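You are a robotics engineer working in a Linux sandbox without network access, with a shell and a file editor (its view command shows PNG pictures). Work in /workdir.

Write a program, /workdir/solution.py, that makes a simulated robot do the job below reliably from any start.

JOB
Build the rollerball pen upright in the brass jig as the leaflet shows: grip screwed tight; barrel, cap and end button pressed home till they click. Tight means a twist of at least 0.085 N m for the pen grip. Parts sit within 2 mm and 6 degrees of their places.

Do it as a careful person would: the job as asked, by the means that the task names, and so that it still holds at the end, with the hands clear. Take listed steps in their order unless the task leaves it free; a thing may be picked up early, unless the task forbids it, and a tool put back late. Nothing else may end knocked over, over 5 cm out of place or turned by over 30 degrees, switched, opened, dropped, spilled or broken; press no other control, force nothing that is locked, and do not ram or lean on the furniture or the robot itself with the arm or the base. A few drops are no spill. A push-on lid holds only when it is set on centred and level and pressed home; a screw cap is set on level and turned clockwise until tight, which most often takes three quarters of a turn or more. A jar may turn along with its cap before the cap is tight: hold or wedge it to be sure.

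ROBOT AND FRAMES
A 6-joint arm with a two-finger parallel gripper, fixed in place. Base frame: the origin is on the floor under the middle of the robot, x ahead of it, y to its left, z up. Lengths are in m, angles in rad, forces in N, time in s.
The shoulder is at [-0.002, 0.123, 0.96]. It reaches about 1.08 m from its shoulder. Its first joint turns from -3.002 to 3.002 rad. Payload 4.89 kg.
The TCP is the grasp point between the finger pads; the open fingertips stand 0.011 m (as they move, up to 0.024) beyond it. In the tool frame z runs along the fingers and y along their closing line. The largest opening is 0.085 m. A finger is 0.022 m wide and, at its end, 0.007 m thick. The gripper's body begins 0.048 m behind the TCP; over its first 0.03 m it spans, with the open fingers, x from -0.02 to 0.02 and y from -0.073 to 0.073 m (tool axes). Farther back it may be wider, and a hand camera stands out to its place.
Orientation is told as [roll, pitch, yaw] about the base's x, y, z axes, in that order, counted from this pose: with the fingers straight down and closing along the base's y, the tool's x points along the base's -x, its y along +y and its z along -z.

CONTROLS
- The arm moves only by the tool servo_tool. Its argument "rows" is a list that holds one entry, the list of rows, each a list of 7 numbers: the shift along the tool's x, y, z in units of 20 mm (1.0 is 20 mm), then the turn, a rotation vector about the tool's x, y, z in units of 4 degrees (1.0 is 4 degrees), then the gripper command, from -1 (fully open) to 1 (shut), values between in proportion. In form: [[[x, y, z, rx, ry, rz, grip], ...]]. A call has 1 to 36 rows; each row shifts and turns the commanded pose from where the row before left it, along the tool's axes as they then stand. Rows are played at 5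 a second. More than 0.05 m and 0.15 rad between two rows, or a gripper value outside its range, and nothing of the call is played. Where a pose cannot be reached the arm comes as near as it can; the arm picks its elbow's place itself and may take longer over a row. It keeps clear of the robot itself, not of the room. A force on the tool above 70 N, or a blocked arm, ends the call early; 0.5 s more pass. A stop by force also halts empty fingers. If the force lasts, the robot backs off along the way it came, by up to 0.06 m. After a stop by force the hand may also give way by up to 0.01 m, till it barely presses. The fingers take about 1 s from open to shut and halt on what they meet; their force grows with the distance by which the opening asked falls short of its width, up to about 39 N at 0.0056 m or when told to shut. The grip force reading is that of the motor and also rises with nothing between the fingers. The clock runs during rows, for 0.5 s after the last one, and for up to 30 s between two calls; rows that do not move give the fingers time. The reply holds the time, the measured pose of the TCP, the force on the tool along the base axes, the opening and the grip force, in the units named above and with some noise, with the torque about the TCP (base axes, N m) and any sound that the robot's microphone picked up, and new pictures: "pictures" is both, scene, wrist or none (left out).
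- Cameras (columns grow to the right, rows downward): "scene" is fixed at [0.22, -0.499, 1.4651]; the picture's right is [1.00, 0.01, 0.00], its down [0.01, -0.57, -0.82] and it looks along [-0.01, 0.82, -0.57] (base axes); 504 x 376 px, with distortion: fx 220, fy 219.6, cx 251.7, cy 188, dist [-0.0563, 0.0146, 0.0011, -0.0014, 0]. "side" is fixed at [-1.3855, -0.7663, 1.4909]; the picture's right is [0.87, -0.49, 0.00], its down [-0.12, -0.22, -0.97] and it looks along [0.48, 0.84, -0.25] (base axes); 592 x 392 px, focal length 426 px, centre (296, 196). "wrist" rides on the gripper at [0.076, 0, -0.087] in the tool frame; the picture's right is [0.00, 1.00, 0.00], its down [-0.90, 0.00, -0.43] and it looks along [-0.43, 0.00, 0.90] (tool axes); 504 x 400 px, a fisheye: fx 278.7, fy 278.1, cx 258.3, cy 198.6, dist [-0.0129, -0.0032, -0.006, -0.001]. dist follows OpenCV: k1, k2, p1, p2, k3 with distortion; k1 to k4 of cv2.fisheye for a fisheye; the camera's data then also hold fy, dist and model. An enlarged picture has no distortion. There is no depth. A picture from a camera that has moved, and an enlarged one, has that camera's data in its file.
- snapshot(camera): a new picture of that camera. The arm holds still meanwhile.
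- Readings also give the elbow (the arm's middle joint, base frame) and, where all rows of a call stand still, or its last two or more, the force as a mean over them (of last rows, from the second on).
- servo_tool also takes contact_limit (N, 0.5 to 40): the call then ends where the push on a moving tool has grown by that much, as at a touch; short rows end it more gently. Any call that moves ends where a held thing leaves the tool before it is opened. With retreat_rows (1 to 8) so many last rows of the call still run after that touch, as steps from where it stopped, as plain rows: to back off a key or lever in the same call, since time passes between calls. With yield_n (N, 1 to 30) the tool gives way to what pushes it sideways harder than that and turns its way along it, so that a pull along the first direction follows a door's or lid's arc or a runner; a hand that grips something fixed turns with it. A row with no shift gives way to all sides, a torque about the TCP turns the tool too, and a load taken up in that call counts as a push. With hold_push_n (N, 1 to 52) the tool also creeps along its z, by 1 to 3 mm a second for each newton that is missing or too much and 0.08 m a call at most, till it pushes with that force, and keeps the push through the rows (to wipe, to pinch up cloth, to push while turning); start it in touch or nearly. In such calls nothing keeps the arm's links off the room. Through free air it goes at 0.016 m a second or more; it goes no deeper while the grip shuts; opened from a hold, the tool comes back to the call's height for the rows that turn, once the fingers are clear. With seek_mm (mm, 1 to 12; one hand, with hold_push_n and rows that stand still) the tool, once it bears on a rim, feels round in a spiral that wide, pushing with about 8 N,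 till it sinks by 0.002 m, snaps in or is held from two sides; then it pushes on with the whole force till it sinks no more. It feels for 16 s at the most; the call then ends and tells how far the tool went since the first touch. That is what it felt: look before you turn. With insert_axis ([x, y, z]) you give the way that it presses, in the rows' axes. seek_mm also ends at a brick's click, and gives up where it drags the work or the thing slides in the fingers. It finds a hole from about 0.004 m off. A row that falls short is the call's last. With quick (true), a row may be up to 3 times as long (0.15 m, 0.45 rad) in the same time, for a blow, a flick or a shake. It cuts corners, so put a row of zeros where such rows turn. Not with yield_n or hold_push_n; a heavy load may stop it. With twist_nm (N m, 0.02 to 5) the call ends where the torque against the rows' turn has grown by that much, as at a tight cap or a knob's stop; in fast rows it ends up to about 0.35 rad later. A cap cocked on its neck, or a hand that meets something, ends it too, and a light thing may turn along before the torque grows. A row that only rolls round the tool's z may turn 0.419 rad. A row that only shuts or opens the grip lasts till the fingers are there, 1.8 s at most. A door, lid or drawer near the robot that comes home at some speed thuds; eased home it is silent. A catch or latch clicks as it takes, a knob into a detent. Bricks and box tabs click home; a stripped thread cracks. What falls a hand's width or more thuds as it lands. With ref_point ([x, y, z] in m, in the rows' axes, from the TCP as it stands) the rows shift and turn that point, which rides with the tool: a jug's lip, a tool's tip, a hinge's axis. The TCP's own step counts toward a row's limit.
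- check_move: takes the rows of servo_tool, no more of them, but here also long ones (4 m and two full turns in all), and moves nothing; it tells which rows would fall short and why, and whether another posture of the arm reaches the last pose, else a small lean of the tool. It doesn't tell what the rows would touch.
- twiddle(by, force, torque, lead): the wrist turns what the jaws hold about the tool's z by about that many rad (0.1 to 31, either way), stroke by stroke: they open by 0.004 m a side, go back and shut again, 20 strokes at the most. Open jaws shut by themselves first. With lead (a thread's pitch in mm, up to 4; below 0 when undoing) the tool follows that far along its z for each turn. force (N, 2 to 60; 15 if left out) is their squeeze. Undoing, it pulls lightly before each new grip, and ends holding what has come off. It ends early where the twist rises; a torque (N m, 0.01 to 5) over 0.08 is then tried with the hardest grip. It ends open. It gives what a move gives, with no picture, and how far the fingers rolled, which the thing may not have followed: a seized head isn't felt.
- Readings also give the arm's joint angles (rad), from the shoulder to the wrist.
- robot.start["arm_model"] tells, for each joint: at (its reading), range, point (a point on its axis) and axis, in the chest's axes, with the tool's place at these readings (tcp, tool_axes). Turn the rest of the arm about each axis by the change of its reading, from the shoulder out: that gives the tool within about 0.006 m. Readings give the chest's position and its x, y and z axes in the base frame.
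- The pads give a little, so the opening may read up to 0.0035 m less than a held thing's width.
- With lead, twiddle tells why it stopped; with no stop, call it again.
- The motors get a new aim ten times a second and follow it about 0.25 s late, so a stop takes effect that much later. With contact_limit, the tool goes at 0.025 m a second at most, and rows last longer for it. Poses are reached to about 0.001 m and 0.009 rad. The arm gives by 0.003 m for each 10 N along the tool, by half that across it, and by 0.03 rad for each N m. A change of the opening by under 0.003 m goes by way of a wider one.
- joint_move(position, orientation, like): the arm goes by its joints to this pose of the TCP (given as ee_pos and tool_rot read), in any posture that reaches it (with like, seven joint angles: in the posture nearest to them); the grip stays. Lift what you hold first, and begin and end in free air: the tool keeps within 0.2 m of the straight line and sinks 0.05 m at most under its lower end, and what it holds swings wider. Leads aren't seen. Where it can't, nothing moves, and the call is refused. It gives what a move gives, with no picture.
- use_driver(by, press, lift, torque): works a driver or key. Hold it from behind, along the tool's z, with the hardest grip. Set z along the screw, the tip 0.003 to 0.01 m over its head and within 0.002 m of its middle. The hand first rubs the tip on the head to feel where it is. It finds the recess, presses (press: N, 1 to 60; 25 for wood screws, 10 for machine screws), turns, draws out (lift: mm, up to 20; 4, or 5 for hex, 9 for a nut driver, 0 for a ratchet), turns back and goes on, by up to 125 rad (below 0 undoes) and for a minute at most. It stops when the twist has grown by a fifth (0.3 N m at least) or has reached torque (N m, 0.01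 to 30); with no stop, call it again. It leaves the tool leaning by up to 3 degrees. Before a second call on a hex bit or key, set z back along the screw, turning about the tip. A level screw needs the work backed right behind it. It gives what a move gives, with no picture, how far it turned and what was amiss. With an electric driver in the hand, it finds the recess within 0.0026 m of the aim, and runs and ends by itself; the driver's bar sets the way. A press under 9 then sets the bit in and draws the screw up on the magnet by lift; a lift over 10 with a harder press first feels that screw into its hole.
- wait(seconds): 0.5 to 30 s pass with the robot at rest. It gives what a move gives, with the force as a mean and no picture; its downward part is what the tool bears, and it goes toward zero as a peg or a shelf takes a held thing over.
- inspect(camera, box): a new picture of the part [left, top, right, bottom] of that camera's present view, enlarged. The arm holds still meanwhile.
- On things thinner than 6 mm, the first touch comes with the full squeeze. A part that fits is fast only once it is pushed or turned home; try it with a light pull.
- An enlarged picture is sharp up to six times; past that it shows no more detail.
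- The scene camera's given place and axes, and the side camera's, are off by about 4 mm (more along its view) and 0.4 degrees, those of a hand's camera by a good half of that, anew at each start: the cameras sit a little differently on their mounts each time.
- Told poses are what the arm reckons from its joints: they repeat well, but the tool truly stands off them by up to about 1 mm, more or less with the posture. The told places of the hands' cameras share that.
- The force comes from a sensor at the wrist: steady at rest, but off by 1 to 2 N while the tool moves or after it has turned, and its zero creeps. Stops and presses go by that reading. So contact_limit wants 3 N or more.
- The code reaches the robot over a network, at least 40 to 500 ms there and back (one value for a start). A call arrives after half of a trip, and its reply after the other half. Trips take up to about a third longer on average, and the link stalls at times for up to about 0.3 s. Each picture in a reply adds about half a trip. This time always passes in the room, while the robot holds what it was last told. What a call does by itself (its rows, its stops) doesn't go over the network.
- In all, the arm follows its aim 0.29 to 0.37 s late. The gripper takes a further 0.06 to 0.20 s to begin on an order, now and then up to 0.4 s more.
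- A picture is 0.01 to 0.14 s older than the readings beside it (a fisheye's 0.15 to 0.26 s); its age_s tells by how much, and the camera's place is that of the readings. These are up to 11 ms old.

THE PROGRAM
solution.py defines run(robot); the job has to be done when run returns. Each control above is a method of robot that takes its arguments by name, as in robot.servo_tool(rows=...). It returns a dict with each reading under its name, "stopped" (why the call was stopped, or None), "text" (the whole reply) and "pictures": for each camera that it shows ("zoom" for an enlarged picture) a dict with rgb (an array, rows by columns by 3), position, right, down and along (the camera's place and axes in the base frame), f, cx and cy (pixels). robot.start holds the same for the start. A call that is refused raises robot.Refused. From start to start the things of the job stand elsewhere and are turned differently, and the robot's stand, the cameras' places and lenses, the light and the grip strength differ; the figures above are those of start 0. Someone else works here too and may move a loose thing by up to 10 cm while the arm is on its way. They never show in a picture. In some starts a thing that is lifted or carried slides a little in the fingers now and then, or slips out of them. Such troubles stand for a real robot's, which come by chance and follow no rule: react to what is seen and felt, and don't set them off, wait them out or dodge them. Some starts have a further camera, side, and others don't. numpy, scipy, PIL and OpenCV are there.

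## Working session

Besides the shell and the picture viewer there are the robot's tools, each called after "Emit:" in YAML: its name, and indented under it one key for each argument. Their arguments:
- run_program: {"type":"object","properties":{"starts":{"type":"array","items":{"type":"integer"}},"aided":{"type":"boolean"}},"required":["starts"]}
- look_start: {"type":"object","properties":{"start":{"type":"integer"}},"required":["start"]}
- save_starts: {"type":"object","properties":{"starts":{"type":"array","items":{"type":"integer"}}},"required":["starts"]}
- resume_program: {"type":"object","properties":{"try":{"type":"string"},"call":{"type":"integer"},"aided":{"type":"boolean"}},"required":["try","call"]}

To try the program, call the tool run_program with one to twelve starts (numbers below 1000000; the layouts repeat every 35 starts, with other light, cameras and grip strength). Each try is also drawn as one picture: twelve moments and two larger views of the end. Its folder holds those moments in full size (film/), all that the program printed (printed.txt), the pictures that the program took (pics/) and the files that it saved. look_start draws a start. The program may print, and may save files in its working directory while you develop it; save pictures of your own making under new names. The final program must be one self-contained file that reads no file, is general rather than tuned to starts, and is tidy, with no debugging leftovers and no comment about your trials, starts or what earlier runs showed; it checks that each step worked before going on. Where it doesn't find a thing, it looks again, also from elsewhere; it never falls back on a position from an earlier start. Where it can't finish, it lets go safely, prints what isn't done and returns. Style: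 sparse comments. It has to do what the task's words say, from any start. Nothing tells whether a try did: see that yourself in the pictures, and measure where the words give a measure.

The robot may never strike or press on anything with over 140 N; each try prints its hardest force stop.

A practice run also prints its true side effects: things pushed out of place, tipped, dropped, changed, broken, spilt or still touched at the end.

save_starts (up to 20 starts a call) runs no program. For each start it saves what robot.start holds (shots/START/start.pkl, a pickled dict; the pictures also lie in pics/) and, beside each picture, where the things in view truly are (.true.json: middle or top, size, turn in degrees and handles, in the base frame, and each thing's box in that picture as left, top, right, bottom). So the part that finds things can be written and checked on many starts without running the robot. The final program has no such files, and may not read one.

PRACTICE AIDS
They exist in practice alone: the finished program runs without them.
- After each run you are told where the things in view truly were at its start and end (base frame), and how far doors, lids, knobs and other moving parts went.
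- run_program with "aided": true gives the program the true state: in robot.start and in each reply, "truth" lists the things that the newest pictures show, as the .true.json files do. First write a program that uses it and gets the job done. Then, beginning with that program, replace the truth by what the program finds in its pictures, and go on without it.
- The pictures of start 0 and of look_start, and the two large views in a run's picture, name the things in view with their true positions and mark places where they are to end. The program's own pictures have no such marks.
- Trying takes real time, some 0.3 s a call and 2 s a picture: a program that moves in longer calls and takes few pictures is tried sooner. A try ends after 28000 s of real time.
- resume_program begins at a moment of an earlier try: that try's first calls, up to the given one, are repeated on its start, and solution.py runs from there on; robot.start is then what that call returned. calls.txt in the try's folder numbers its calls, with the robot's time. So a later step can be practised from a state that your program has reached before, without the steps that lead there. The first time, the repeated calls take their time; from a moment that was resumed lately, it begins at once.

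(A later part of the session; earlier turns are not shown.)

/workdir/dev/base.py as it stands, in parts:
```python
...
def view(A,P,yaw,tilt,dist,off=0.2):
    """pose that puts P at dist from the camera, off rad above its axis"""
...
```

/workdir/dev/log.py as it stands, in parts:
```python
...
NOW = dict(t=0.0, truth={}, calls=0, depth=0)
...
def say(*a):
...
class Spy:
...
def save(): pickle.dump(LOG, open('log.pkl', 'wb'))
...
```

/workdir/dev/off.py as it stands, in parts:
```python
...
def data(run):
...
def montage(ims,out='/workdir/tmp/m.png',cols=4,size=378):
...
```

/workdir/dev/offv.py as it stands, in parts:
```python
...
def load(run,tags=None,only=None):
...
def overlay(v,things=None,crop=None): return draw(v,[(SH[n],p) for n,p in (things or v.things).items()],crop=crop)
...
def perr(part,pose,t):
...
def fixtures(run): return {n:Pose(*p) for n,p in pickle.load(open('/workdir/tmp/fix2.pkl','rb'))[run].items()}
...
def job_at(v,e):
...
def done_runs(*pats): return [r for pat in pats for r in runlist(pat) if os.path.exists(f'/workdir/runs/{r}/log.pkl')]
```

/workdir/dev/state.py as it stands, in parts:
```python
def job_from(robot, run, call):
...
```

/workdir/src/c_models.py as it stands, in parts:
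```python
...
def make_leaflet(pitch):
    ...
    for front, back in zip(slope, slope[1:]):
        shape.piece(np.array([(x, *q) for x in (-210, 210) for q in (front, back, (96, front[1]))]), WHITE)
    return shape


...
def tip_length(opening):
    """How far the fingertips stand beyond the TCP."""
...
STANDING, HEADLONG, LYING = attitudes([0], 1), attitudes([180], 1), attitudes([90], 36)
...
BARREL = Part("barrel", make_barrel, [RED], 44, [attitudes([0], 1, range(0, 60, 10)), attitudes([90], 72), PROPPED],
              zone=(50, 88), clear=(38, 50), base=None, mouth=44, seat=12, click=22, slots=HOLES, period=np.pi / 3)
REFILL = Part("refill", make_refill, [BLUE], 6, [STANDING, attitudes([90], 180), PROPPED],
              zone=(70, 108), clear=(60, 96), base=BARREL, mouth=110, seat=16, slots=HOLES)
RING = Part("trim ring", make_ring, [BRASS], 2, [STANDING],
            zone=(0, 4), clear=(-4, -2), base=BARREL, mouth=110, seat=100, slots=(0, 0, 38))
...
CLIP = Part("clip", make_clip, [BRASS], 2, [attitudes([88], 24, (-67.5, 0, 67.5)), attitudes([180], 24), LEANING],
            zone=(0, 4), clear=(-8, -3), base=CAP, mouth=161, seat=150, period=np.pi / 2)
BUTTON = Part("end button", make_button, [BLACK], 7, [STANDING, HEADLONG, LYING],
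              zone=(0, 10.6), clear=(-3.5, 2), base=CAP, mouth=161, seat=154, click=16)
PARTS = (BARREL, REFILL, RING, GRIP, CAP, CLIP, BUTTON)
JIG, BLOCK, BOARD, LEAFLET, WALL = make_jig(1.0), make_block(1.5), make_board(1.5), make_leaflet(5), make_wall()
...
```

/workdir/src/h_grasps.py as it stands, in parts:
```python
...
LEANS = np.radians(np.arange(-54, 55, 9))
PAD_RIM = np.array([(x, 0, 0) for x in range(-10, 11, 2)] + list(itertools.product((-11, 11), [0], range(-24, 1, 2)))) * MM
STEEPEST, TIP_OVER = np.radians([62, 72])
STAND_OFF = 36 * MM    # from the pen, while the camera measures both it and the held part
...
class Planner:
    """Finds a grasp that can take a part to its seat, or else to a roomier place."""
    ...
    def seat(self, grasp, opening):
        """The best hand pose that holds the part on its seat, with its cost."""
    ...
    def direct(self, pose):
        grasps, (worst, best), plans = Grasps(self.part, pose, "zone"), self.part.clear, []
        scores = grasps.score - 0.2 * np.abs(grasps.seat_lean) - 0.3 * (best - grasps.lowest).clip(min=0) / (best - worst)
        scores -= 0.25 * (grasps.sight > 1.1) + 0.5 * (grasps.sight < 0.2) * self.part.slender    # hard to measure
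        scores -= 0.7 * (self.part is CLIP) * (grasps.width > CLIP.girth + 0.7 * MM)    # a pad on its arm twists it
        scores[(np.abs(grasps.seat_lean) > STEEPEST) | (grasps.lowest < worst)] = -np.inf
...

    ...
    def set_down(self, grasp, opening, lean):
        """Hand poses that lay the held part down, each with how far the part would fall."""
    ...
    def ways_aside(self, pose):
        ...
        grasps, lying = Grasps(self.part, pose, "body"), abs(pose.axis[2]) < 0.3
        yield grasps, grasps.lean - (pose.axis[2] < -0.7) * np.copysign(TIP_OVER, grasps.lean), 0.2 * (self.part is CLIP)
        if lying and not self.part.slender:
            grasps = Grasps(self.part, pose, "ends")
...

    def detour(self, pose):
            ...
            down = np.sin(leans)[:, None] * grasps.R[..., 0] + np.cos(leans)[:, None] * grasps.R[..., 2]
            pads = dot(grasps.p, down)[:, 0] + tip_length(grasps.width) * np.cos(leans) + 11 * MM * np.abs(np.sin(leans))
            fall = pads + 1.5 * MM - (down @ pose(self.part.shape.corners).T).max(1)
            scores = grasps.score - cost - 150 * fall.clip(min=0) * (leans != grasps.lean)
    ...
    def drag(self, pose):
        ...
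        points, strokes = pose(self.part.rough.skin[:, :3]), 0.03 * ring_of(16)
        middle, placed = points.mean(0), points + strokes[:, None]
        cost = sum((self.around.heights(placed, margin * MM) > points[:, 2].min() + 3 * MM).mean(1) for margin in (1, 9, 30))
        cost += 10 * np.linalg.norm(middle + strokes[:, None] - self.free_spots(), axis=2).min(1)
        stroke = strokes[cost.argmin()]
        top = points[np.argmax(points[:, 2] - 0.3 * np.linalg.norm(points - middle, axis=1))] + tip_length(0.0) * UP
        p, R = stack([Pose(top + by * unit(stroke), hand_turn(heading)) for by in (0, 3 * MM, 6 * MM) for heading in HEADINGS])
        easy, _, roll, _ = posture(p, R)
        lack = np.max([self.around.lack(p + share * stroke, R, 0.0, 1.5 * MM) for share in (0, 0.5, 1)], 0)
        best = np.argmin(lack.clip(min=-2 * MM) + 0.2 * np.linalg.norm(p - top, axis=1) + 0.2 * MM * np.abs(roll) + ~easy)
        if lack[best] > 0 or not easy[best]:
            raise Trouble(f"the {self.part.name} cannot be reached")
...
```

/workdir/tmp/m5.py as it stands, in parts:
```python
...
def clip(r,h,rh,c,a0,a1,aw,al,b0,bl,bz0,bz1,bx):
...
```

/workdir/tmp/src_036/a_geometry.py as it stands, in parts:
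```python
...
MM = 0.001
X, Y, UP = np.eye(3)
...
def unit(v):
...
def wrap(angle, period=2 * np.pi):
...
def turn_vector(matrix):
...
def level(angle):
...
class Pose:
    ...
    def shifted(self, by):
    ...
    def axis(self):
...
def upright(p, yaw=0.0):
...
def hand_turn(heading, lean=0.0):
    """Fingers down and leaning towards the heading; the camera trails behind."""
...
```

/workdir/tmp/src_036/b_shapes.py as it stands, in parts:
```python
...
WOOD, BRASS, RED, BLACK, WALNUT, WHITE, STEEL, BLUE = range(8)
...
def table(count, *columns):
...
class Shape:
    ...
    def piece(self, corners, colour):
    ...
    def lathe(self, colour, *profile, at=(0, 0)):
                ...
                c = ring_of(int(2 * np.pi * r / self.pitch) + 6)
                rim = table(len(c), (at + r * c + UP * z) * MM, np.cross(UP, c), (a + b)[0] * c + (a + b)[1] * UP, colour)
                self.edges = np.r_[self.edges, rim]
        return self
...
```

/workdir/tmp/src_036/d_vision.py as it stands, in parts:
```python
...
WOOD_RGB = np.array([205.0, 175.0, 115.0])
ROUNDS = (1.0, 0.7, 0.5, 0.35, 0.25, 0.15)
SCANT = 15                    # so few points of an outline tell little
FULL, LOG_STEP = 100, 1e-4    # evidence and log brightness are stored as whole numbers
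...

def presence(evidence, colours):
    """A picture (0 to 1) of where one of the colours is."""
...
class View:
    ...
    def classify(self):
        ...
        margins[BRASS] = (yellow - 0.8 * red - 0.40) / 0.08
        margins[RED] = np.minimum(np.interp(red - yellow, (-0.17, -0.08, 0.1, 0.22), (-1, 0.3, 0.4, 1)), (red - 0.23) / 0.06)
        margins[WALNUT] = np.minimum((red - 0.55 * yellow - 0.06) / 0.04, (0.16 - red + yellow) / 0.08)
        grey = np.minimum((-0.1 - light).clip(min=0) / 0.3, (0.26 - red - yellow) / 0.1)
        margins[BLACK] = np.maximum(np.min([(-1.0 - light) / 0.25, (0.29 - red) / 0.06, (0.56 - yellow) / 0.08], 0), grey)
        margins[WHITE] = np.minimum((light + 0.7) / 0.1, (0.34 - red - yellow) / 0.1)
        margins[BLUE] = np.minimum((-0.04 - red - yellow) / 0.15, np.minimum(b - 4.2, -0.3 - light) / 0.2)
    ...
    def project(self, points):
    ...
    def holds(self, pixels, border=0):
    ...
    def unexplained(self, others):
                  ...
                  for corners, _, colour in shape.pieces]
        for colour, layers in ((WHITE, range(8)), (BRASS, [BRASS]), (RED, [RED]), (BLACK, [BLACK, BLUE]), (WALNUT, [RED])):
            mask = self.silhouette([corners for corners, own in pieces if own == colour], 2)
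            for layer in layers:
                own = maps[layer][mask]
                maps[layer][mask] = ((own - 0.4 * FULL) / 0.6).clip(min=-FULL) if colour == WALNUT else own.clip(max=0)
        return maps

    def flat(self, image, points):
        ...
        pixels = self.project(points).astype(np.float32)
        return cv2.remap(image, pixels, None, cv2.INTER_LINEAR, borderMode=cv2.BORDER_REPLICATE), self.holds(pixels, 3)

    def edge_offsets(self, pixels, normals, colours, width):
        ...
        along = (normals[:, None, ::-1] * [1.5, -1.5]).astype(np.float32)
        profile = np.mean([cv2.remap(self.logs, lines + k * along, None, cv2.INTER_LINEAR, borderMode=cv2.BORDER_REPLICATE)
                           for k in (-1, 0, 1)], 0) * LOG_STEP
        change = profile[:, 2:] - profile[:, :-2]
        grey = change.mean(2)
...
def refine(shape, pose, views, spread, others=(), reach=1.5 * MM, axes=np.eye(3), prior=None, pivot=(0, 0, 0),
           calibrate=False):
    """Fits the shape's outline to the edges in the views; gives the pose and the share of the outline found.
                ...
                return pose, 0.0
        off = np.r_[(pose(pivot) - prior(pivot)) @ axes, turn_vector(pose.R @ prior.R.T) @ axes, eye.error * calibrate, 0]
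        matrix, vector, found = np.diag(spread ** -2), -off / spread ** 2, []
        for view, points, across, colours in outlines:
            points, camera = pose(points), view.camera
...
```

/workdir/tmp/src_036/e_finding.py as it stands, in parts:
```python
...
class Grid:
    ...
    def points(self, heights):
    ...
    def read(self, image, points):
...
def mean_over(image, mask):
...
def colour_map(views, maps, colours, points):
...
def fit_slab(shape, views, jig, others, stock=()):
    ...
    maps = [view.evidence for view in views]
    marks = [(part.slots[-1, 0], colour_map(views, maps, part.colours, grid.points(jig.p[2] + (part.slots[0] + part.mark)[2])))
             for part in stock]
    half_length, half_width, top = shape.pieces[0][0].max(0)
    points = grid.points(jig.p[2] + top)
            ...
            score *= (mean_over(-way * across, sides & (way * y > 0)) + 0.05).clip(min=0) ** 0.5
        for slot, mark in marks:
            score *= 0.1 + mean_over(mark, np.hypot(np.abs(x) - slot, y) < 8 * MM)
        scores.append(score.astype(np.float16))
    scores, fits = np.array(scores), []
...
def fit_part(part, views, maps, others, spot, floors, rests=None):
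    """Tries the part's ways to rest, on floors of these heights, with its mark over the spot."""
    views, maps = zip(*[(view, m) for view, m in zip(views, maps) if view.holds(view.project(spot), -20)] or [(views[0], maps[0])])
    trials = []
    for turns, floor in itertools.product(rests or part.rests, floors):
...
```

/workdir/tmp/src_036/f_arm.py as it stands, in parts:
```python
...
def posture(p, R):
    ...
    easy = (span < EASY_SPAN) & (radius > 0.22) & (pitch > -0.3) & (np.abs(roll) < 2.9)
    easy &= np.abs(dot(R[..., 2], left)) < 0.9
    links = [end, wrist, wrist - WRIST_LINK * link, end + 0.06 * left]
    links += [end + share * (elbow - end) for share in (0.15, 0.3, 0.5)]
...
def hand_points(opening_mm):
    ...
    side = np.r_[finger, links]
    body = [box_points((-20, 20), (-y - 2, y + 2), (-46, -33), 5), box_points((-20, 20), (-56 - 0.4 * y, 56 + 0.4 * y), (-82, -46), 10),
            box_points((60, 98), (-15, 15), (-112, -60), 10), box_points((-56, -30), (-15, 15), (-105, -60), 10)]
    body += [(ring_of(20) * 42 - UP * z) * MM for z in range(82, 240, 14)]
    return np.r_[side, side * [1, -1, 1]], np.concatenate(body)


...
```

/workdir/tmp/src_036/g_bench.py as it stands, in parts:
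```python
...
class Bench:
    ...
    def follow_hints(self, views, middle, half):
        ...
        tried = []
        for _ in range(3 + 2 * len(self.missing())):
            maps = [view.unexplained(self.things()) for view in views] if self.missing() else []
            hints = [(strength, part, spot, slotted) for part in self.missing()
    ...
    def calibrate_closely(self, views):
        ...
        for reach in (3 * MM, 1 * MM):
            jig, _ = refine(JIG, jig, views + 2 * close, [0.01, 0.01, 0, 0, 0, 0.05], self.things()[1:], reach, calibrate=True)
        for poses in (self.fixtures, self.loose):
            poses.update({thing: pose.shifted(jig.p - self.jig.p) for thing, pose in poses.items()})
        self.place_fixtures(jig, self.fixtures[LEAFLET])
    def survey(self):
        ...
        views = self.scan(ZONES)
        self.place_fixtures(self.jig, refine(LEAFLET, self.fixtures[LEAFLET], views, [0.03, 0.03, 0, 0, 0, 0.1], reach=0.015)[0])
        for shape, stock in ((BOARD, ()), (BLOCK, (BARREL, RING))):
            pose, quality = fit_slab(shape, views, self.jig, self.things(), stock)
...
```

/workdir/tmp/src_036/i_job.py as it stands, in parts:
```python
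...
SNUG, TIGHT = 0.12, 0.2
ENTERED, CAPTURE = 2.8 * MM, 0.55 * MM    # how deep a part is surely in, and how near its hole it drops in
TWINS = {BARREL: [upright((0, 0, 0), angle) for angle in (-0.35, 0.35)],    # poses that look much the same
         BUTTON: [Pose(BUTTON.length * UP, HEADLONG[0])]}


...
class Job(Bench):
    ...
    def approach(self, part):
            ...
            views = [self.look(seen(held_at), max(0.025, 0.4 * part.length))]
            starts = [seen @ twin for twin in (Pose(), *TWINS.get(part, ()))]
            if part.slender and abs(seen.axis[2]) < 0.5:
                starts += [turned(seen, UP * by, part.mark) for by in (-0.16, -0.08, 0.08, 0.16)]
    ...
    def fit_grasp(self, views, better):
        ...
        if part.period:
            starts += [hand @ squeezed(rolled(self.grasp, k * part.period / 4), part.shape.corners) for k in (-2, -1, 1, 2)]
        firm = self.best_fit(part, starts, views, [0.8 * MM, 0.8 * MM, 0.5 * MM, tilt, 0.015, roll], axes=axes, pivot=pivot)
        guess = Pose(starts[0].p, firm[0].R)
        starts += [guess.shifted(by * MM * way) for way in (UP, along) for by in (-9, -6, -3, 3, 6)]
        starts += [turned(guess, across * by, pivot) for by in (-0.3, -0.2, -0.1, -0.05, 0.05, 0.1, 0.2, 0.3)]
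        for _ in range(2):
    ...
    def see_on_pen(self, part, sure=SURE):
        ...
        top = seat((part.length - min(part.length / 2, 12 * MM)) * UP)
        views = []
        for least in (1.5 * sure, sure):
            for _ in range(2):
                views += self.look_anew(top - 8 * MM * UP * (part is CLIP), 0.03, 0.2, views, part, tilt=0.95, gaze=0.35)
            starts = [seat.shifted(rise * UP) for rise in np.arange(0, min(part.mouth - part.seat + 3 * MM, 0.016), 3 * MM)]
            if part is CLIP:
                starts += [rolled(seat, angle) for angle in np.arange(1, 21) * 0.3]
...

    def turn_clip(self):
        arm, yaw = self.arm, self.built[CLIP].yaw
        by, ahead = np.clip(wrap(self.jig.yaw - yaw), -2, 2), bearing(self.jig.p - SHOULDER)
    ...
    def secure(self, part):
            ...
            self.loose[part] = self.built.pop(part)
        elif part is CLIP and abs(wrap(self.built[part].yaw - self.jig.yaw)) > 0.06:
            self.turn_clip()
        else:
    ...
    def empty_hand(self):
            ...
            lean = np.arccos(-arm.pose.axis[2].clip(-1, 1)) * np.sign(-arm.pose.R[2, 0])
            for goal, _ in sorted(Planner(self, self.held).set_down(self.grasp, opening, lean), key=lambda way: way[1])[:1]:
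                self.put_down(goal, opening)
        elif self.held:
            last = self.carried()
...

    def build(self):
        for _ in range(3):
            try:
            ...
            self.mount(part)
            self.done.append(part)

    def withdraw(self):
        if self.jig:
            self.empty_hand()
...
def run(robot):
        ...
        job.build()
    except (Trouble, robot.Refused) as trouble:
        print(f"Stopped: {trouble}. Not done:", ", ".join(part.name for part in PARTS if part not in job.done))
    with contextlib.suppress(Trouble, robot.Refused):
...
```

```bash
cd /workdir; cat tools/sub.py; cat > tmp/e1.py <<'EOF'
exec(open('/workdir/tools/sub.py').read())
# A
sub('i', '''TWINS = {BARREL: [upright((0, 0, 0), angle) for angle in (-0.35, 0.35)],    # poses that look much the same
         BUTTON: [Pose(BUTTON.length * UP, HEADLONG[0])]}
''', '')
sub('i', '''            starts = [seen @ twin for twin in (Pose(), *TWINS.get(part, ()))]
''', '''            starts = [rolled(seen, angle) for angle in ((0, -0.35, 0.35) if part is BARREL else (0,))]
''')
# B
sub('i', '''ENTERED, CAPTURE''', '''CLIP_PLAY = 0.06
ENTERED, CAPTURE''')
sub('i', '''        elif part is CLIP and abs(wrap(self.built[part].yaw - self.jig.yaw)) > 0.06:
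''', '''        elif part is CLIP and self.clip_askew():
''')
sub('i', '''    def turn_clip(self):
''', '''    def clip_askew(self):
        return abs(wrap(self.built[CLIP].yaw - self.jig.yaw)) > CLIP_PLAY

    def turn_clip(self):
''')
sub('i', '''    def build(self):
''', '''    def check_clip(self):
        """Putting the button on can turn the clip."""
        self.done.remove(CLIP)
        for _ in range(5):
            if self.see_on_pen(CLIP, SURE / 2) is None:
                continue
            if not self.clip_askew():
                return self.done.append(CLIP)
            with contextlib.suppress(Trouble):
                self.turn_clip()
        raise Trouble("the clip is not seen to point along the jig")

    def build(self):
''')
sub('i', '''            self.done.append(part)

''', '''            self.done.append(part)
        self.check_clip()

''')
# E
sub('c', '''[BRASS], 2, [STANDING],''', '''[BRASS], 2, [STANDING, LYING],''')
# F
sub('g', '''        for _ in range(3 + 2 * len(self.missing())):
''', '''        for _ in range(3 + 2 * len(self.missing()) if views else 0):
''')
sub('f', '''    easy &= np.abs(dot(R[..., 2], left)) < 0.9
''', '''    easy &= (np.abs(dot(R[..., 2], left)) < 0.9) & (dot(p - SHOULDER, out) > 0.3)
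''')
sub('i', '''    except (Trouble, robot.Refused) as trouble:
        print(f"Stopped''', '''    except Exception as trouble:
        print(f"Stopped''')
EOF
python tmp/e1.py; cat > tmp/q1.py <<'EOF'
exec(open('/workdir/dev/off.py').read()); exec(open('/workdir/dev/offv.py').read())
import collections
R=collections.defaultdict(list)
for run in done_runs('037*','035*'):
    D=data(run)
    for e in D['log']:
        p,Rm=e['p'],e['R']; b=posture(p,Rm)[1]
        R[e['tag']].append((p-SHOULDER)@level(b))
for k,v in R.items(): print(k,len(v),np.percentile(v,[0,1,5,50]).round(3))
EOF
export OMP_NUM_THREADS=1 OPENBLAS_NUM_THREADS=1; python tmp/q1.py
```

```text
def sub(f, a, b):
    f='/workdir/src/'+[n for n in __import__('os').listdir('/workdir/src') if n.startswith(f)][0]
    s=open(f).read(); assert s.count(a)==1, (f,a,s.count(a))
    open(f,'w').write(s.replace(a,b))
find_jig 32 [0.41 0.41 0.41 0.41]
confirm_jig 48 [0.3  0.32 0.35 0.4 ]
calibrate 96 [0.46 0.46 0.5  0.63]
scan 160 [0.33 0.35 0.39 0.61]
examine 356 [0.33 0.37 0.42 0.62]
calibrate_closely 48 [0.61 0.61 0.61 0.65]
approach 151 [0.34 0.38 0.43 0.7 ]
measure_grasp 231 [0.63 0.63 0.65 0.7 ]
measure_pen 221 [0.62 0.62 0.64 0.7 ]
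see_on_pen 280 [0.55 0.55 0.57 0.63]
find_again 14 [0.47 0.47 0.5  0.6 ]
```

```bash
cd /workdir; export OMP_NUM_THREADS=1 OPENBLAS_NUM_THREADS=1; grep -n "INJECTED\|examine\|RAISED" runs/038_start213/say.txt | cut -c1-150 | head -24; python tmp/w1.py 038_start213 53,54,57,58 o
```

```text
3:[45 114s v23]  examine barrel [672.1 424.1 907.4] -> ['refill']
4:[49 122s v25]  examine barrel [784.7 465.5 907.4] -> ['barrel']
5:[53 135s v27]  examine trim ring [728.4 444.8 939.4] -> ['trim ring']
6:[57 146s v29]  examine cap [618.2 254.4 922.2] -> ['cap']
7:[61 157s v31]  examine grip [471.2 261.9 926.2] -> ['clip']
8:[65 170s v33]  examine grip [486.2  45.9 908.2] -> ['end button']
9:[69 183s v35]  examine grip [381.2 198.9 926.2] -> ['grip']
44:[129 311s v48]  !! INJECTED drop of refill foot [ -0.3   0.1 120.2]
46:[131 315s v48]  MOVE RAISED a move ended early (stopped in row 1: the held thing left th goal [ 624.1  285.8 1139.2] lean 0 roll 4 easy True miss [
51:[147 352s v54]   examine refill [625.8 285.9 900.1] -> []
52:[155 371s v58]   examine refill [672.2 424.1 906.1] -> []
53:[159 382s v60]   examine refill [609.8 176.9 903.1] -> []
54:[183 444s v72]    examine refill [672.2 424.1 906.1] -> []
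55:[187 452s v74]    examine refill [784.8 465.5 906.1] -> []
56:[191 463s v76]    examine refill [615.8 181.4 903.1] -> []
57:[215 525s v88]    examine refill [672.2 424.1 906.1] -> []
58:[219 533s v90]    examine refill [784.8 465.5 906.1] -> []
59:[220 540s v90]     MOVE RAISED a move ended early (out of reach) goal [  65.2  279.7 1126.9] lean -32 roll -37 easy True miss [199.1  38.5   0.9] 2
60:[221 541s v90]     MOVE RAISED a move ended early (out of reach) goal [  98.9  293.8 1126.9] lean -32 roll -30 easy True miss [161.5  24.1   1. ] 1
61:[224 546s v91]     MOVE RAISED a move ended early (out of reach) goal [ 275.7  159.6 1126.9] lean -32 roll 4 easy True miss [-102.9  100.8   -0.1] 
62:[225 548s v91]     MOVE RAISED a move ended early (out of reach) goal [ -11.5  244.7 1103.6] lean 43 roll 142 easy True miss [184.3  15.8  23.2] 11
63:[227 551s v92]    examine refill [135.8 158.9 903.1] -> []
64:[230 559s v93]     MOVE RAISED a move ended early (out of reach) goal [   3.7  296.5 1139.8] lean 29 roll 139 easy True miss [62.2  4.9 -4. ] 37 q 
65:[231 560s v93]     MOVE RAISED a move ended early (out of reach) goal [  28.1  315.  1139.8] lean 29 roll 147 easy True miss [ 36.  -12.6  -4.1] 46
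53 examine roll -75.0
54 examine roll 49.0
57 examine roll -126.0
58 examine roll -24.0
```

View /workdir/tmp/m.png

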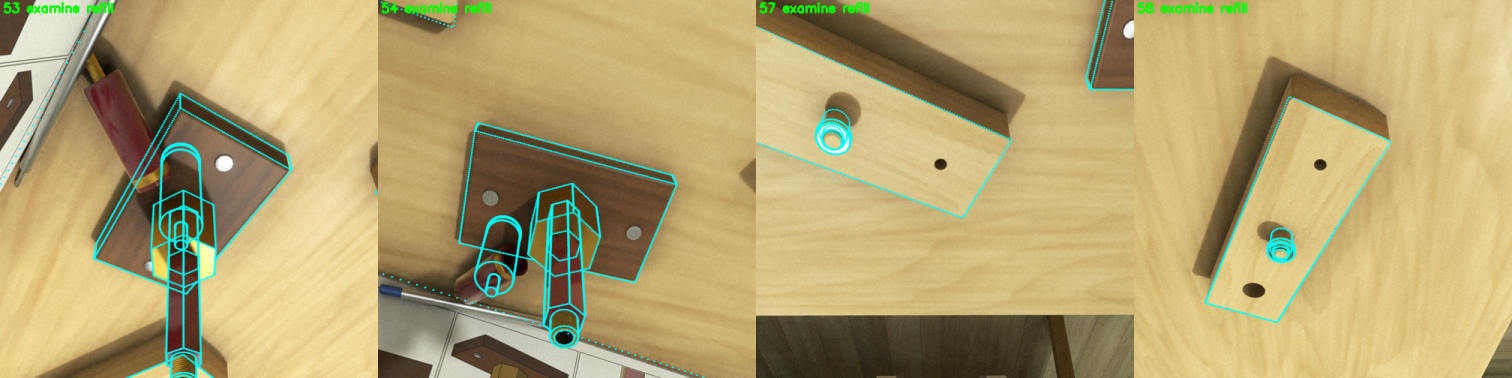

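```bash
cd /workdir; export OMP_NUM_THREADS=1 OPENBLAS_NUM_THREADS=1; cat > tmp/q2.py <<'EOF'
exec(open('/workdir/dev/off.py').read()); exec(open('/workdir/dev/offv.py').read())
V,D=load('038_start213',only=[58,59]); e=D['log'][59]
j=job_at(V[-1],e); spot=np.array([609.8,176.9,903.1])*MM
t=V[-1].truth.get('ink refill'); print(t)
for unmask in (0,1):
    if unmask: c,p,_=LEAFLET.pieces[0]; LEAFLET.pieces[0]=(c,p,STEEL)
    pose,q=j.identify(REFILL,V,spot); print(unmask,q,perr(REFILL,pose,t))
ims=[overlay(v,{'refill':pose} if pose else None) for v in V]+[v.rgb for v in V]
montage(ims,cols=4)
EOF
python tmp/q2.py
```

```text
{'name': 'ink refill', 'centre': [0.658, 0.213, 0.908], 'size': [0.006, 0.006, 0.123], 'yaw': 132.0, 'tilt': 96, 'foot_top_z': [0.898, 0.918], 'call': 159}
0 0.08560699230475753 (array([ 5.5,  6.8, -4.8]), 91, 96)
1 0.5164442863285367 (array([-0.2,  1.4,  2.6]), 93, 96)
```

View /workdir/tmp/m.png

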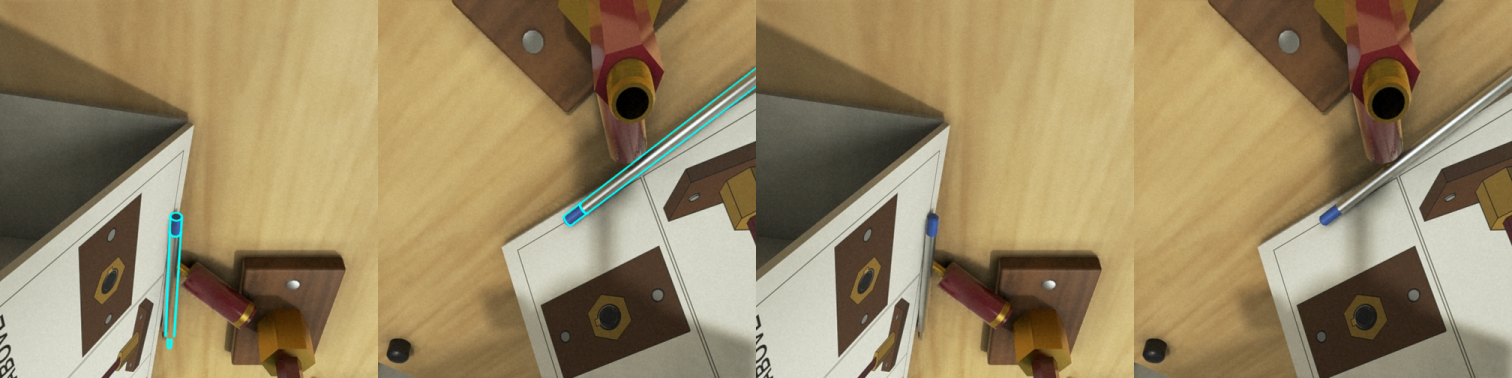

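```bash
cd /workdir; cat > tmp/e2.py <<'EOF'
exec(open('/workdir/tools/sub.py').read())
sub('c', '''        shape.piece(np.array([(x, *q) for x in (-210, 210) for q in (front, back, (96, front[1]))]), WHITE)
''', '''        colour = WHITE if front[1] else WOOD    # what lies against its blank foot has to show
        shape.piece(np.array([(x, *q) for x in (-210, 210) for q in (front, back, (96, front[1]))]), colour)
''')
EOF
python tmp/e2.py; cat > dev/r40.py <<'EOF'

def run(robot):
    robot = Spy(robot)
    try:
        job = job_from(robot, '038_start211', 557); job.done = list(PARTS); NOW['part'] = 'clip'
        job.built[BUTTON] = upright(job.jig.p + BUTTON.seat * UP)
        job.check_clip(); job.withdraw()
    except Exception: say(traceback.format_exc()); print(traceback.format_exc()[-300:])
    save()
EOF
cat tools/build.sh; bash tools/build.sh dev/state.py dev/r40.py; tail -5 runs/038_start211/calls.txt | cut -c1-150
```

```text
cd /workdir; cat src/*.py dev/log.py "$@" > solution.py; python3 -m py_compile solution.py && echo built
built
556 1354.2 s servo_tool
557 1354.3 s inspect
558 1356.3 s servo_tool
559 1357.8 s servo_tool
560 1359.2 s servo_tool
```

Emit:
resume_program:
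  try: "038_start211"
  call: 557
  aided: true

```text
start 211: the program ran to its end; ended at 1394 s after 22 calls; force stops 0; side effects: none; picture: runs/039_start211/film.png
truly, at the start (base frame, m): ink refill middle [0.748, 0.448, 0.967], turned -171.0 degrees; pocket clip middle [0.486, 0.101, 0.911], turned -133.0 degrees; pen barrel middle [0.867, 0.466, 0.955], turned -171.0 degrees; pen grip middle [0.7, 0.188, 0.915], turned 5.0 degrees; pen cap middle [0.454, 0.187, 0.928], turned 141.0 degrees
truly, at the end (base frame, m): trim ring middle [0.731, 0.251, 1.002], turned -163.0 degrees; pocket clip middle [0.731, 0.25, 1.035], turned -135.0 degrees; pen barrel middle [0.732, 0.251, 0.961], turned 161.0 degrees; pen cap middle [0.732, 0.251, 1.032], turned 132.0 degrees; end button middle [0.732, 0.251, 1.061], turned 13.0 degrees; leaflet middle [0.871, 0.074, 1.033], turned -129.0 degrees; peg board middle [0.571, 0.142, 0.934], turned -132.0 degrees; pen parts block middle [0.808, 0.457, 0.922], turned -171.0 degrees; top drawer middle [0.725, 0.265, 0.779], slid to 0.0 (shut 0.0, open 0.475)
truly, parts that move: top drawer slides from 0 (shut) to 475 (open) mm: 0 at the start, 0 to 0 on the way, 0 at the end; second drawer slides from 0 (shut) to 475 (open) mm: 0 at the start, 0 to 0 on the way, 0 at the end; third drawer slides from 0 (shut) to 475 (open) mm: 0 at the start, 0 to 0 on the way, 0 at the end
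```

```bash
cd /workdir; cat runs/039_start211/say.txt | cut -c1-200; python - <<'EOF'
import sys; sys.path.insert(0,'tools')
import pickle
L=pickle.load(open('runs/038_start211/log.pkl','rb'))
print(L['truth'].get('pen jig') or [k for k in L['truth']])
for k,t in L['truth'].items():
    if 'jig' in k: print(t)
EOF
```

```text
[5 1361s v2]   fit see_on_pen q 0.57 moved [-0.8  0.1  0.6] turn [  0.2  -0.  -14.2] err [ 0.2 -0.8  0.3] tilt 0/0
[5 1361s v2] on pen 0.6 yaw -14.0
[8 1367s v3]   pen off [ 0.2 -0.4]
[15 1381s v3] turn_clip
[19 1388s v5]   fit see_on_pen q 0.53 moved [-0.4 -0.7  0.4] turn [ 0.  -0.1  1.2] err [-0.3 -0.8  0.1] tilt 0/0
[19 1388s v5] on pen 0.4 yaw 1.2
[21 1393s v5] empty_hand
['ink refill', 'pocket clip', 'pen barrel', 'pen grip', 'pen cap', 'trim ring', 'end button', 'peg board', 'leaflet', 'pen parts block', 'top drawer', 'stamp case lid', 'second drawer', 'house stamp', 'third drawer']
```

```bash
cd /workdir; cat > tmp/q3.py <<'EOF'
exec(open('/workdir/dev/off.py').read()); exec(open('/workdir/dev/offv.py').read())
for run,rng in (('038_start211',range(112,147)),('039_start211',range(0,5))):
    D=data(run); last=None
    for i in rng:
        e=D['log'][i]; T={t['name']:t for t in e['truth'] or []}
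        row=[(n[-4:],T[n]['yaw']) for n in ('pen barrel','pen grip','pen cap','pocket clip','end button') if n in T and T[n]['centre'][2]>.95]
        if row and row!=last: print(run,i+1,e['tag'],e['part'],row)
        last=row or last
EOF
python tmp/q3.py
```

```text
038_start211 113 examine end button [('rrel', 160.0), ('grip', -48.0), (' cap', 134.0), ('clip', -134.0)]
038_start211 142 measure_grasp end button [('rrel', 160.0), ('grip', -48.0), (' cap', 134.0), ('clip', -134.0), ('tton', 13.0)]
038_start211 144 see_on_pen end button [('rrel', 160.0), ('grip', -48.0), (' cap', 132.0), ('clip', -149.0), ('tton', 13.0)]
038_start211 146 see_on_pen end button [('rrel', 161.0), ('grip', -48.0), (' cap', 132.0), ('clip', -149.0), ('tton', 13.0)]
039_start211 1 see_on_pen clip [('rrel', 161.0), (' cap', 132.0), ('clip', -149.0), ('tton', 13.0)]
039_start211 4 see_on_pen clip [('rrel', 161.0), (' cap', 132.0), ('clip', -135.0), ('tton', 13.0)]
```

```bash
cd /workdir; awk 'length>120{print FILENAME":"FNR": "length}' src/*.py; python -m pyflakes --version 2>&1 | head -1; cat src/*.py > tmp/all.py; python - <<'EOF'
import ast,re,collections
s=open('/workdir/tmp/all.py').read(); t=ast.parse(s)
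names=collections.Counter(re.findall(r'[A-Za-z_]\w*',s))
defs=[n.name for n in ast.walk(t) if isinstance(n,(ast.FunctionDef,ast.ClassDef))]+[n.id for n in ast.walk(t) if isinstance(n,ast.Name) and isinstance(n.ctx,ast.Store)]+[n.attr for n in ast.walk(t) if isinstance(n,ast.Attribute) and isinstance(n.ctx,ast.Store)]+[n.arg for n in ast.walk(t) if isinstance(n,ast.arg)]
print(sorted({d for d in defs if names[d]<2}))
for f in ast.walk(t):
    if isinstance(f,ast.FunctionDef):
        st={n.id for n in ast.walk(f) if isinstance(n,ast.Name) and isinstance(n.ctx,ast.Store)}|{a.arg for a in f.args.args}
        ld={n.id for n in ast.walk(f) if isinstance(n,ast.Name) and isinstance(n.ctx,ast.Load)}
        if st-ld-{'_','self'}: print(f.name,st-ld-{'_','self'})
EOF
```

```text
src/b_shapes.py:99: 122
src/d_vision.py:78: 125
src/d_vision.py:81: 122
src/d_vision.py:135: 123
src/d_vision.py:152: 123
src/d_vision.py:238: 122
src/e_finding.py:118: 127
src/e_finding.py:187: 131
src/f_arm.py:163: 136
src/g_bench.py:262: 127
src/g_bench.py:272: 129
src/h_grasps.py:6: 123
src/h_grasps.py:102: 122
src/h_grasps.py:143: 121
src/h_grasps.py:156: 121
src/h_grasps.py:184: 125
src/h_grasps.py:188: 127
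src/h_grasps.py:191: 122
src/i_job.py:151: 124
src/i_job.py:152: 124
src/i_job.py:249: 121
src/i_job.py:250: 124
src/i_job.py:327: 124
python3.13: No module named pyflakes
['__call__', '__matmul__']
```

```bash
cd /workdir; cat > tmp/e3.py <<'EOF'
exec(open('/workdir/tools/sub.py').read())
sub('b','''                rim = table(len(c), (at + r * c + UP * z) * MM, np.cross(UP, c), (a + b)[0] * c + (a + b)[1] * UP, colour)
''','''                outward = (a + b)[0] * c + (a + b)[1] * UP
                rim = table(len(c), (at + r * c + UP * z) * MM, np.cross(UP, c), outward, colour)
''')
sub('d','''        margins[RED] = np.minimum(np.interp(red - yellow, (-0.17, -0.08, 0.1, 0.22), (-1, 0.3, 0.4, 1)), (red - 0.23) / 0.06)
''','''        crimson = np.interp(red - yellow, (-0.17, -0.08, 0.1, 0.22), (-1, 0.3, 0.4, 1))
        margins[RED] = np.minimum(crimson, (red - 0.23) / 0.06)
''')
sub('d','''        margins[BLACK] = np.maximum(np.min([(-1.0 - light) / 0.25, (0.29 - red) / 0.06, (0.56 - yellow) / 0.08], 0), grey)
''','''        dark = np.min([(-1.0 - light) / 0.25, (0.29 - red) / 0.06, (0.56 - yellow) / 0.08], 0)
        margins[BLACK] = np.maximum(dark, grey)
''')
sub('d','''        for colour, layers in ((WHITE, range(8)), (BRASS, [BRASS]), (RED, [RED]), (BLACK, [BLACK, BLUE]), (WALNUT, [RED])):
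''','''        for colour, layers in ACCOUNTS_FOR.items():
''')
sub('d','''ROUNDS = (''','''ACCOUNTS_FOR = {WHITE: range(8), BRASS: [BRASS], RED: [RED], BLACK: [BLACK, BLUE], WALNUT: [RED]}
ROUNDS = (''')
sub('d','''                maps[layer][mask] = ((own - 0.4 * FULL) / 0.6).clip(min=-FULL) if colour == WALNUT else own.clip(max=0)
''','''                maps[layer][mask] = ((own - 0.4 * FULL) / 0.6).clip(min=-FULL) if colour == WALNUT else own.clip(max=0)
''')
sub('d','''        profile = np.mean([cv2.remap(self.logs, lines + k * along, None, cv2.INTER_LINEAR, borderMode=cv2.BORDER_REPLICATE)
                           for k in (-1, 0, 1)], 0) * LOG_STEP
''','''        profile = np.mean([resample(self.logs, lines + k * along) for k in (-1, 0, 1)], 0) * LOG_STEP
''')
sub('d','''        return cv2.remap(image, pixels, None, cv2.INTER_LINEAR, borderMode=cv2.BORDER_REPLICATE), self.holds(pixels, 3)
''','''        return resample(image, pixels), self.holds(pixels, 3)
''')
sub('d','''def presence(''','''def resample(image, pixels):
    return cv2.remap(image, pixels, None, cv2.INTER_LINEAR, borderMode=cv2.BORDER_REPLICATE)


def presence(''')
sub('d','''        off = np.r_[(pose(pivot) - prior(pivot)) @ axes, turn_vector(pose.R @ prior.R.T) @ axes, eye.error * calibrate, 0]
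''','''        off = np.r_[(pose(pivot) - prior(pivot)) @ axes, turn_vector(pose.R @ prior.R.T) @ axes,
                    eye.error * calibrate, 0]
''')
sub('e','''    marks = [(part.slots[-1, 0], colour_map(views, maps, part.colours, grid.points(jig.p[2] + (part.slots[0] + part.mark)[2])))
             for part in stock]
''','''    marks = [colour_map(views, maps, part.colours, grid.points((jig.p + part.slots[0] + part.mark)[2]))
             for part in stock]
''')
sub('e','''        for slot, mark in marks:
            score *= 0.1 + mean_over(mark, np.hypot(np.abs(x) - slot, y) < 8 * MM)
''','''        for part, mark in zip(stock, marks):
            score *= 0.1 + mean_over(mark, np.hypot(np.abs(x) - part.slots[-1, 0], y) < 8 * MM)
''')
sub('e','''    views, maps = zip(*[(view, m) for view, m in zip(views, maps) if view.holds(view.project(spot), -20)] or [(views[0], maps[0])])
''','''    showing = [(view, evidence) for view, evidence in zip(views, maps) if view.holds(view.project(spot), -20)]
    views, maps = zip(*showing or [(views[0], maps[0])])
''')
sub('f','''    body = [box_points((-20, 20), (-y - 2, y + 2), (-46, -33), 5), box_points((-20, 20), (-56 - 0.4 * y, 56 + 0.4 * y), (-82, -46), 10),
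            box_points((60, 98), (-15, 15), (-112, -60), 10), box_points((-56, -30), (-15, 15), (-105, -60), 10)]
''','''    body = [box_points((-20, 20), (-y - 2, y + 2), (-46, -33), 5),
            box_points((-20, 20), (-56 - 0.4 * y, 56 + 0.4 * y), (-82, -46), 10),
            box_points((60, 98), (-15, 15), (-112, -60), 10),
            box_points((-56, -30), (-15, 15), (-105, -60), 10)]
''')
sub('g','''            jig, _ = refine(JIG, jig, views + 2 * close, [0.01, 0.01, 0, 0, 0, 0.05], self.things()[1:], reach, calibrate=True)
''','''            jig, _ = refine(JIG, jig, views + 2 * close, [0.01, 0.01, 0, 0, 0, 0.05], self.things()[1:], reach,
                            calibrate=True)
''')
sub('g','''        self.place_fixtures(self.jig, refine(LEAFLET, self.fixtures[LEAFLET], views, [0.03, 0.03, 0, 0, 0, 0.1], reach=0.015)[0])
''','''        leaflet, _ = refine(LEAFLET, self.fixtures[LEAFLET], views, [0.03, 0.03, 0, 0, 0, 0.1], reach=0.015)
        self.place_fixtures(self.jig, leaflet)
''')
sub('h','''PAD_RIM = np.array([(x, 0, 0) for x in range(-10, 11, 2)] + list(itertools.product((-11, 11), [0], range(-24, 1, 2)))) * MM
''','''PAD_RIM = np.array([*((x, 0, 0) for x in range(-10, 11, 2)), *itertools.product((-11, 11), [0], range(-24, 1, 2))]) * MM
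''')
sub('h','''        scores = grasps.score - 0.2 * np.abs(grasps.seat_lean) - 0.3 * (best - grasps.lowest).clip(min=0) / (best - worst)
''','''        scores = grasps.score - 0.2 * np.abs(grasps.seat_lean)
        scores -= 0.3 * (best - grasps.lowest).clip(min=0) / (best - worst)
''')
sub('h','''        yield grasps, grasps.lean - (pose.axis[2] < -0.7) * np.copysign(TIP_OVER, grasps.lean), 0.2 * (self.part is CLIP)
''','''        headlong = pose.axis[2] < -0.7
        yield grasps, grasps.lean - headlong * np.copysign(TIP_OVER, grasps.lean), 0.2 * (self.part is CLIP)
''')
sub('h','''            pads = dot(grasps.p, down)[:, 0] + tip_length(grasps.width) * np.cos(leans) + 11 * MM * np.abs(np.sin(leans))
            fall = pads + 1.5 * MM - (down''','''            pads = tip_length(grasps.width) * np.cos(leans) + 11 * MM * np.abs(np.sin(leans))
            fall = dot(grasps.p, down)[:, 0] + pads + 1.5 * MM - (down''')
sub('h','''        middle, placed = points.mean(0), points + strokes[:, None]
        cost = sum((self.around.heights(placed, margin * MM) > points[:, 2].min() + 3 * MM).mean(1) for margin in (1, 9, 30))
''','''        middle, placed, foot = points.mean(0), points + strokes[:, None], points[:, 2].min()
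        cost = sum((self.around.heights(placed, margin * MM) > foot + 3 * MM).mean(1) for margin in (1, 9, 30))
''')
sub('h','''        p, R = stack([Pose(top + by * unit(stroke), hand_turn(heading)) for by in (0, 3 * MM, 6 * MM) for heading in HEADINGS])
''','''        p, R = stack([Pose(top + by * MM * unit(stroke), hand_turn(heading))
                      for by in (0, 3, 6) for heading in HEADINGS])
''')
sub('h','''        best = np.argmin(lack.clip(min=-2 * MM) + 0.2 * np.linalg.norm(p - top, axis=1) + 0.2 * MM * np.abs(roll) + ~easy)
''','''        cost = lack.clip(min=-2 * MM) + 0.2 * np.linalg.norm(p - top, axis=1) + 0.2 * MM * np.abs(roll) + ~easy
        best = cost.argmin()
''')
sub('i','''            starts += [hand @ squeezed(rolled(self.grasp, k * part.period / 4), part.shape.corners) for k in (-2, -1, 1, 2)]
        firm = self.best_fit(part, starts, views, [0.8 * MM, 0.8 * MM, 0.5 * MM, tilt, 0.015, roll], axes=axes, pivot=pivot)
''','''            starts += [hand @ squeezed(rolled(self.grasp, k * part.period / 4), part.shape.corners)
                       for k in (-2, -1, 1, 2)]
        firm = self.best_fit(part, starts, views, [0.8 * MM, 0.8 * MM, 0.5 * MM, tilt, 0.015, roll],
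                             axes=axes, pivot=pivot)
''')
sub('i','''        views = []
        for least in (1.5 * sure, sure):
            for _ in range(2):
                views += self.look_anew(top - 8 * MM * UP * (part is CLIP), 0.03, 0.2, views, part, tilt=0.95, gaze=0.35)
            starts = [seat.shifted(rise * UP) for rise in np.arange(0, min(part.mouth - part.seat + 3 * MM, 0.016), 3 * MM)]
''','''        rises = np.arange(0, min(part.mouth - part.seat + 3 * MM, 0.016), 3 * MM)
        views, middle = [], top - 8 * MM * UP * (part is CLIP)
        for least in (1.5 * sure, sure):
            for _ in range(2):
                views += self.look_anew(middle, 0.03, 0.2, views, part, tilt=0.95, gaze=0.35)
            if not views:
                raise Trouble("there is no way to look at the pen")
            starts = [seat.shifted(rise * UP) for rise in rises]
''')
sub('i','''            for goal, _ in sorted(Planner(self, self.held).set_down(self.grasp, opening, lean), key=lambda way: way[1])[:1]:
                self.put_down(goal, opening)
''','''            ways = list(Planner(self, self.held).set_down(self.grasp, opening, lean))
            if ways:
                self.put_down(min(ways, key=lambda way: way[1])[0], opening)
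''')
EOF
python tmp/e3.py; awk 'length>120{print FILENAME":"FNR": "length}' src/*.py; bash tools/build.sh; cp -r src tmp/src_040
```

```text
built
```

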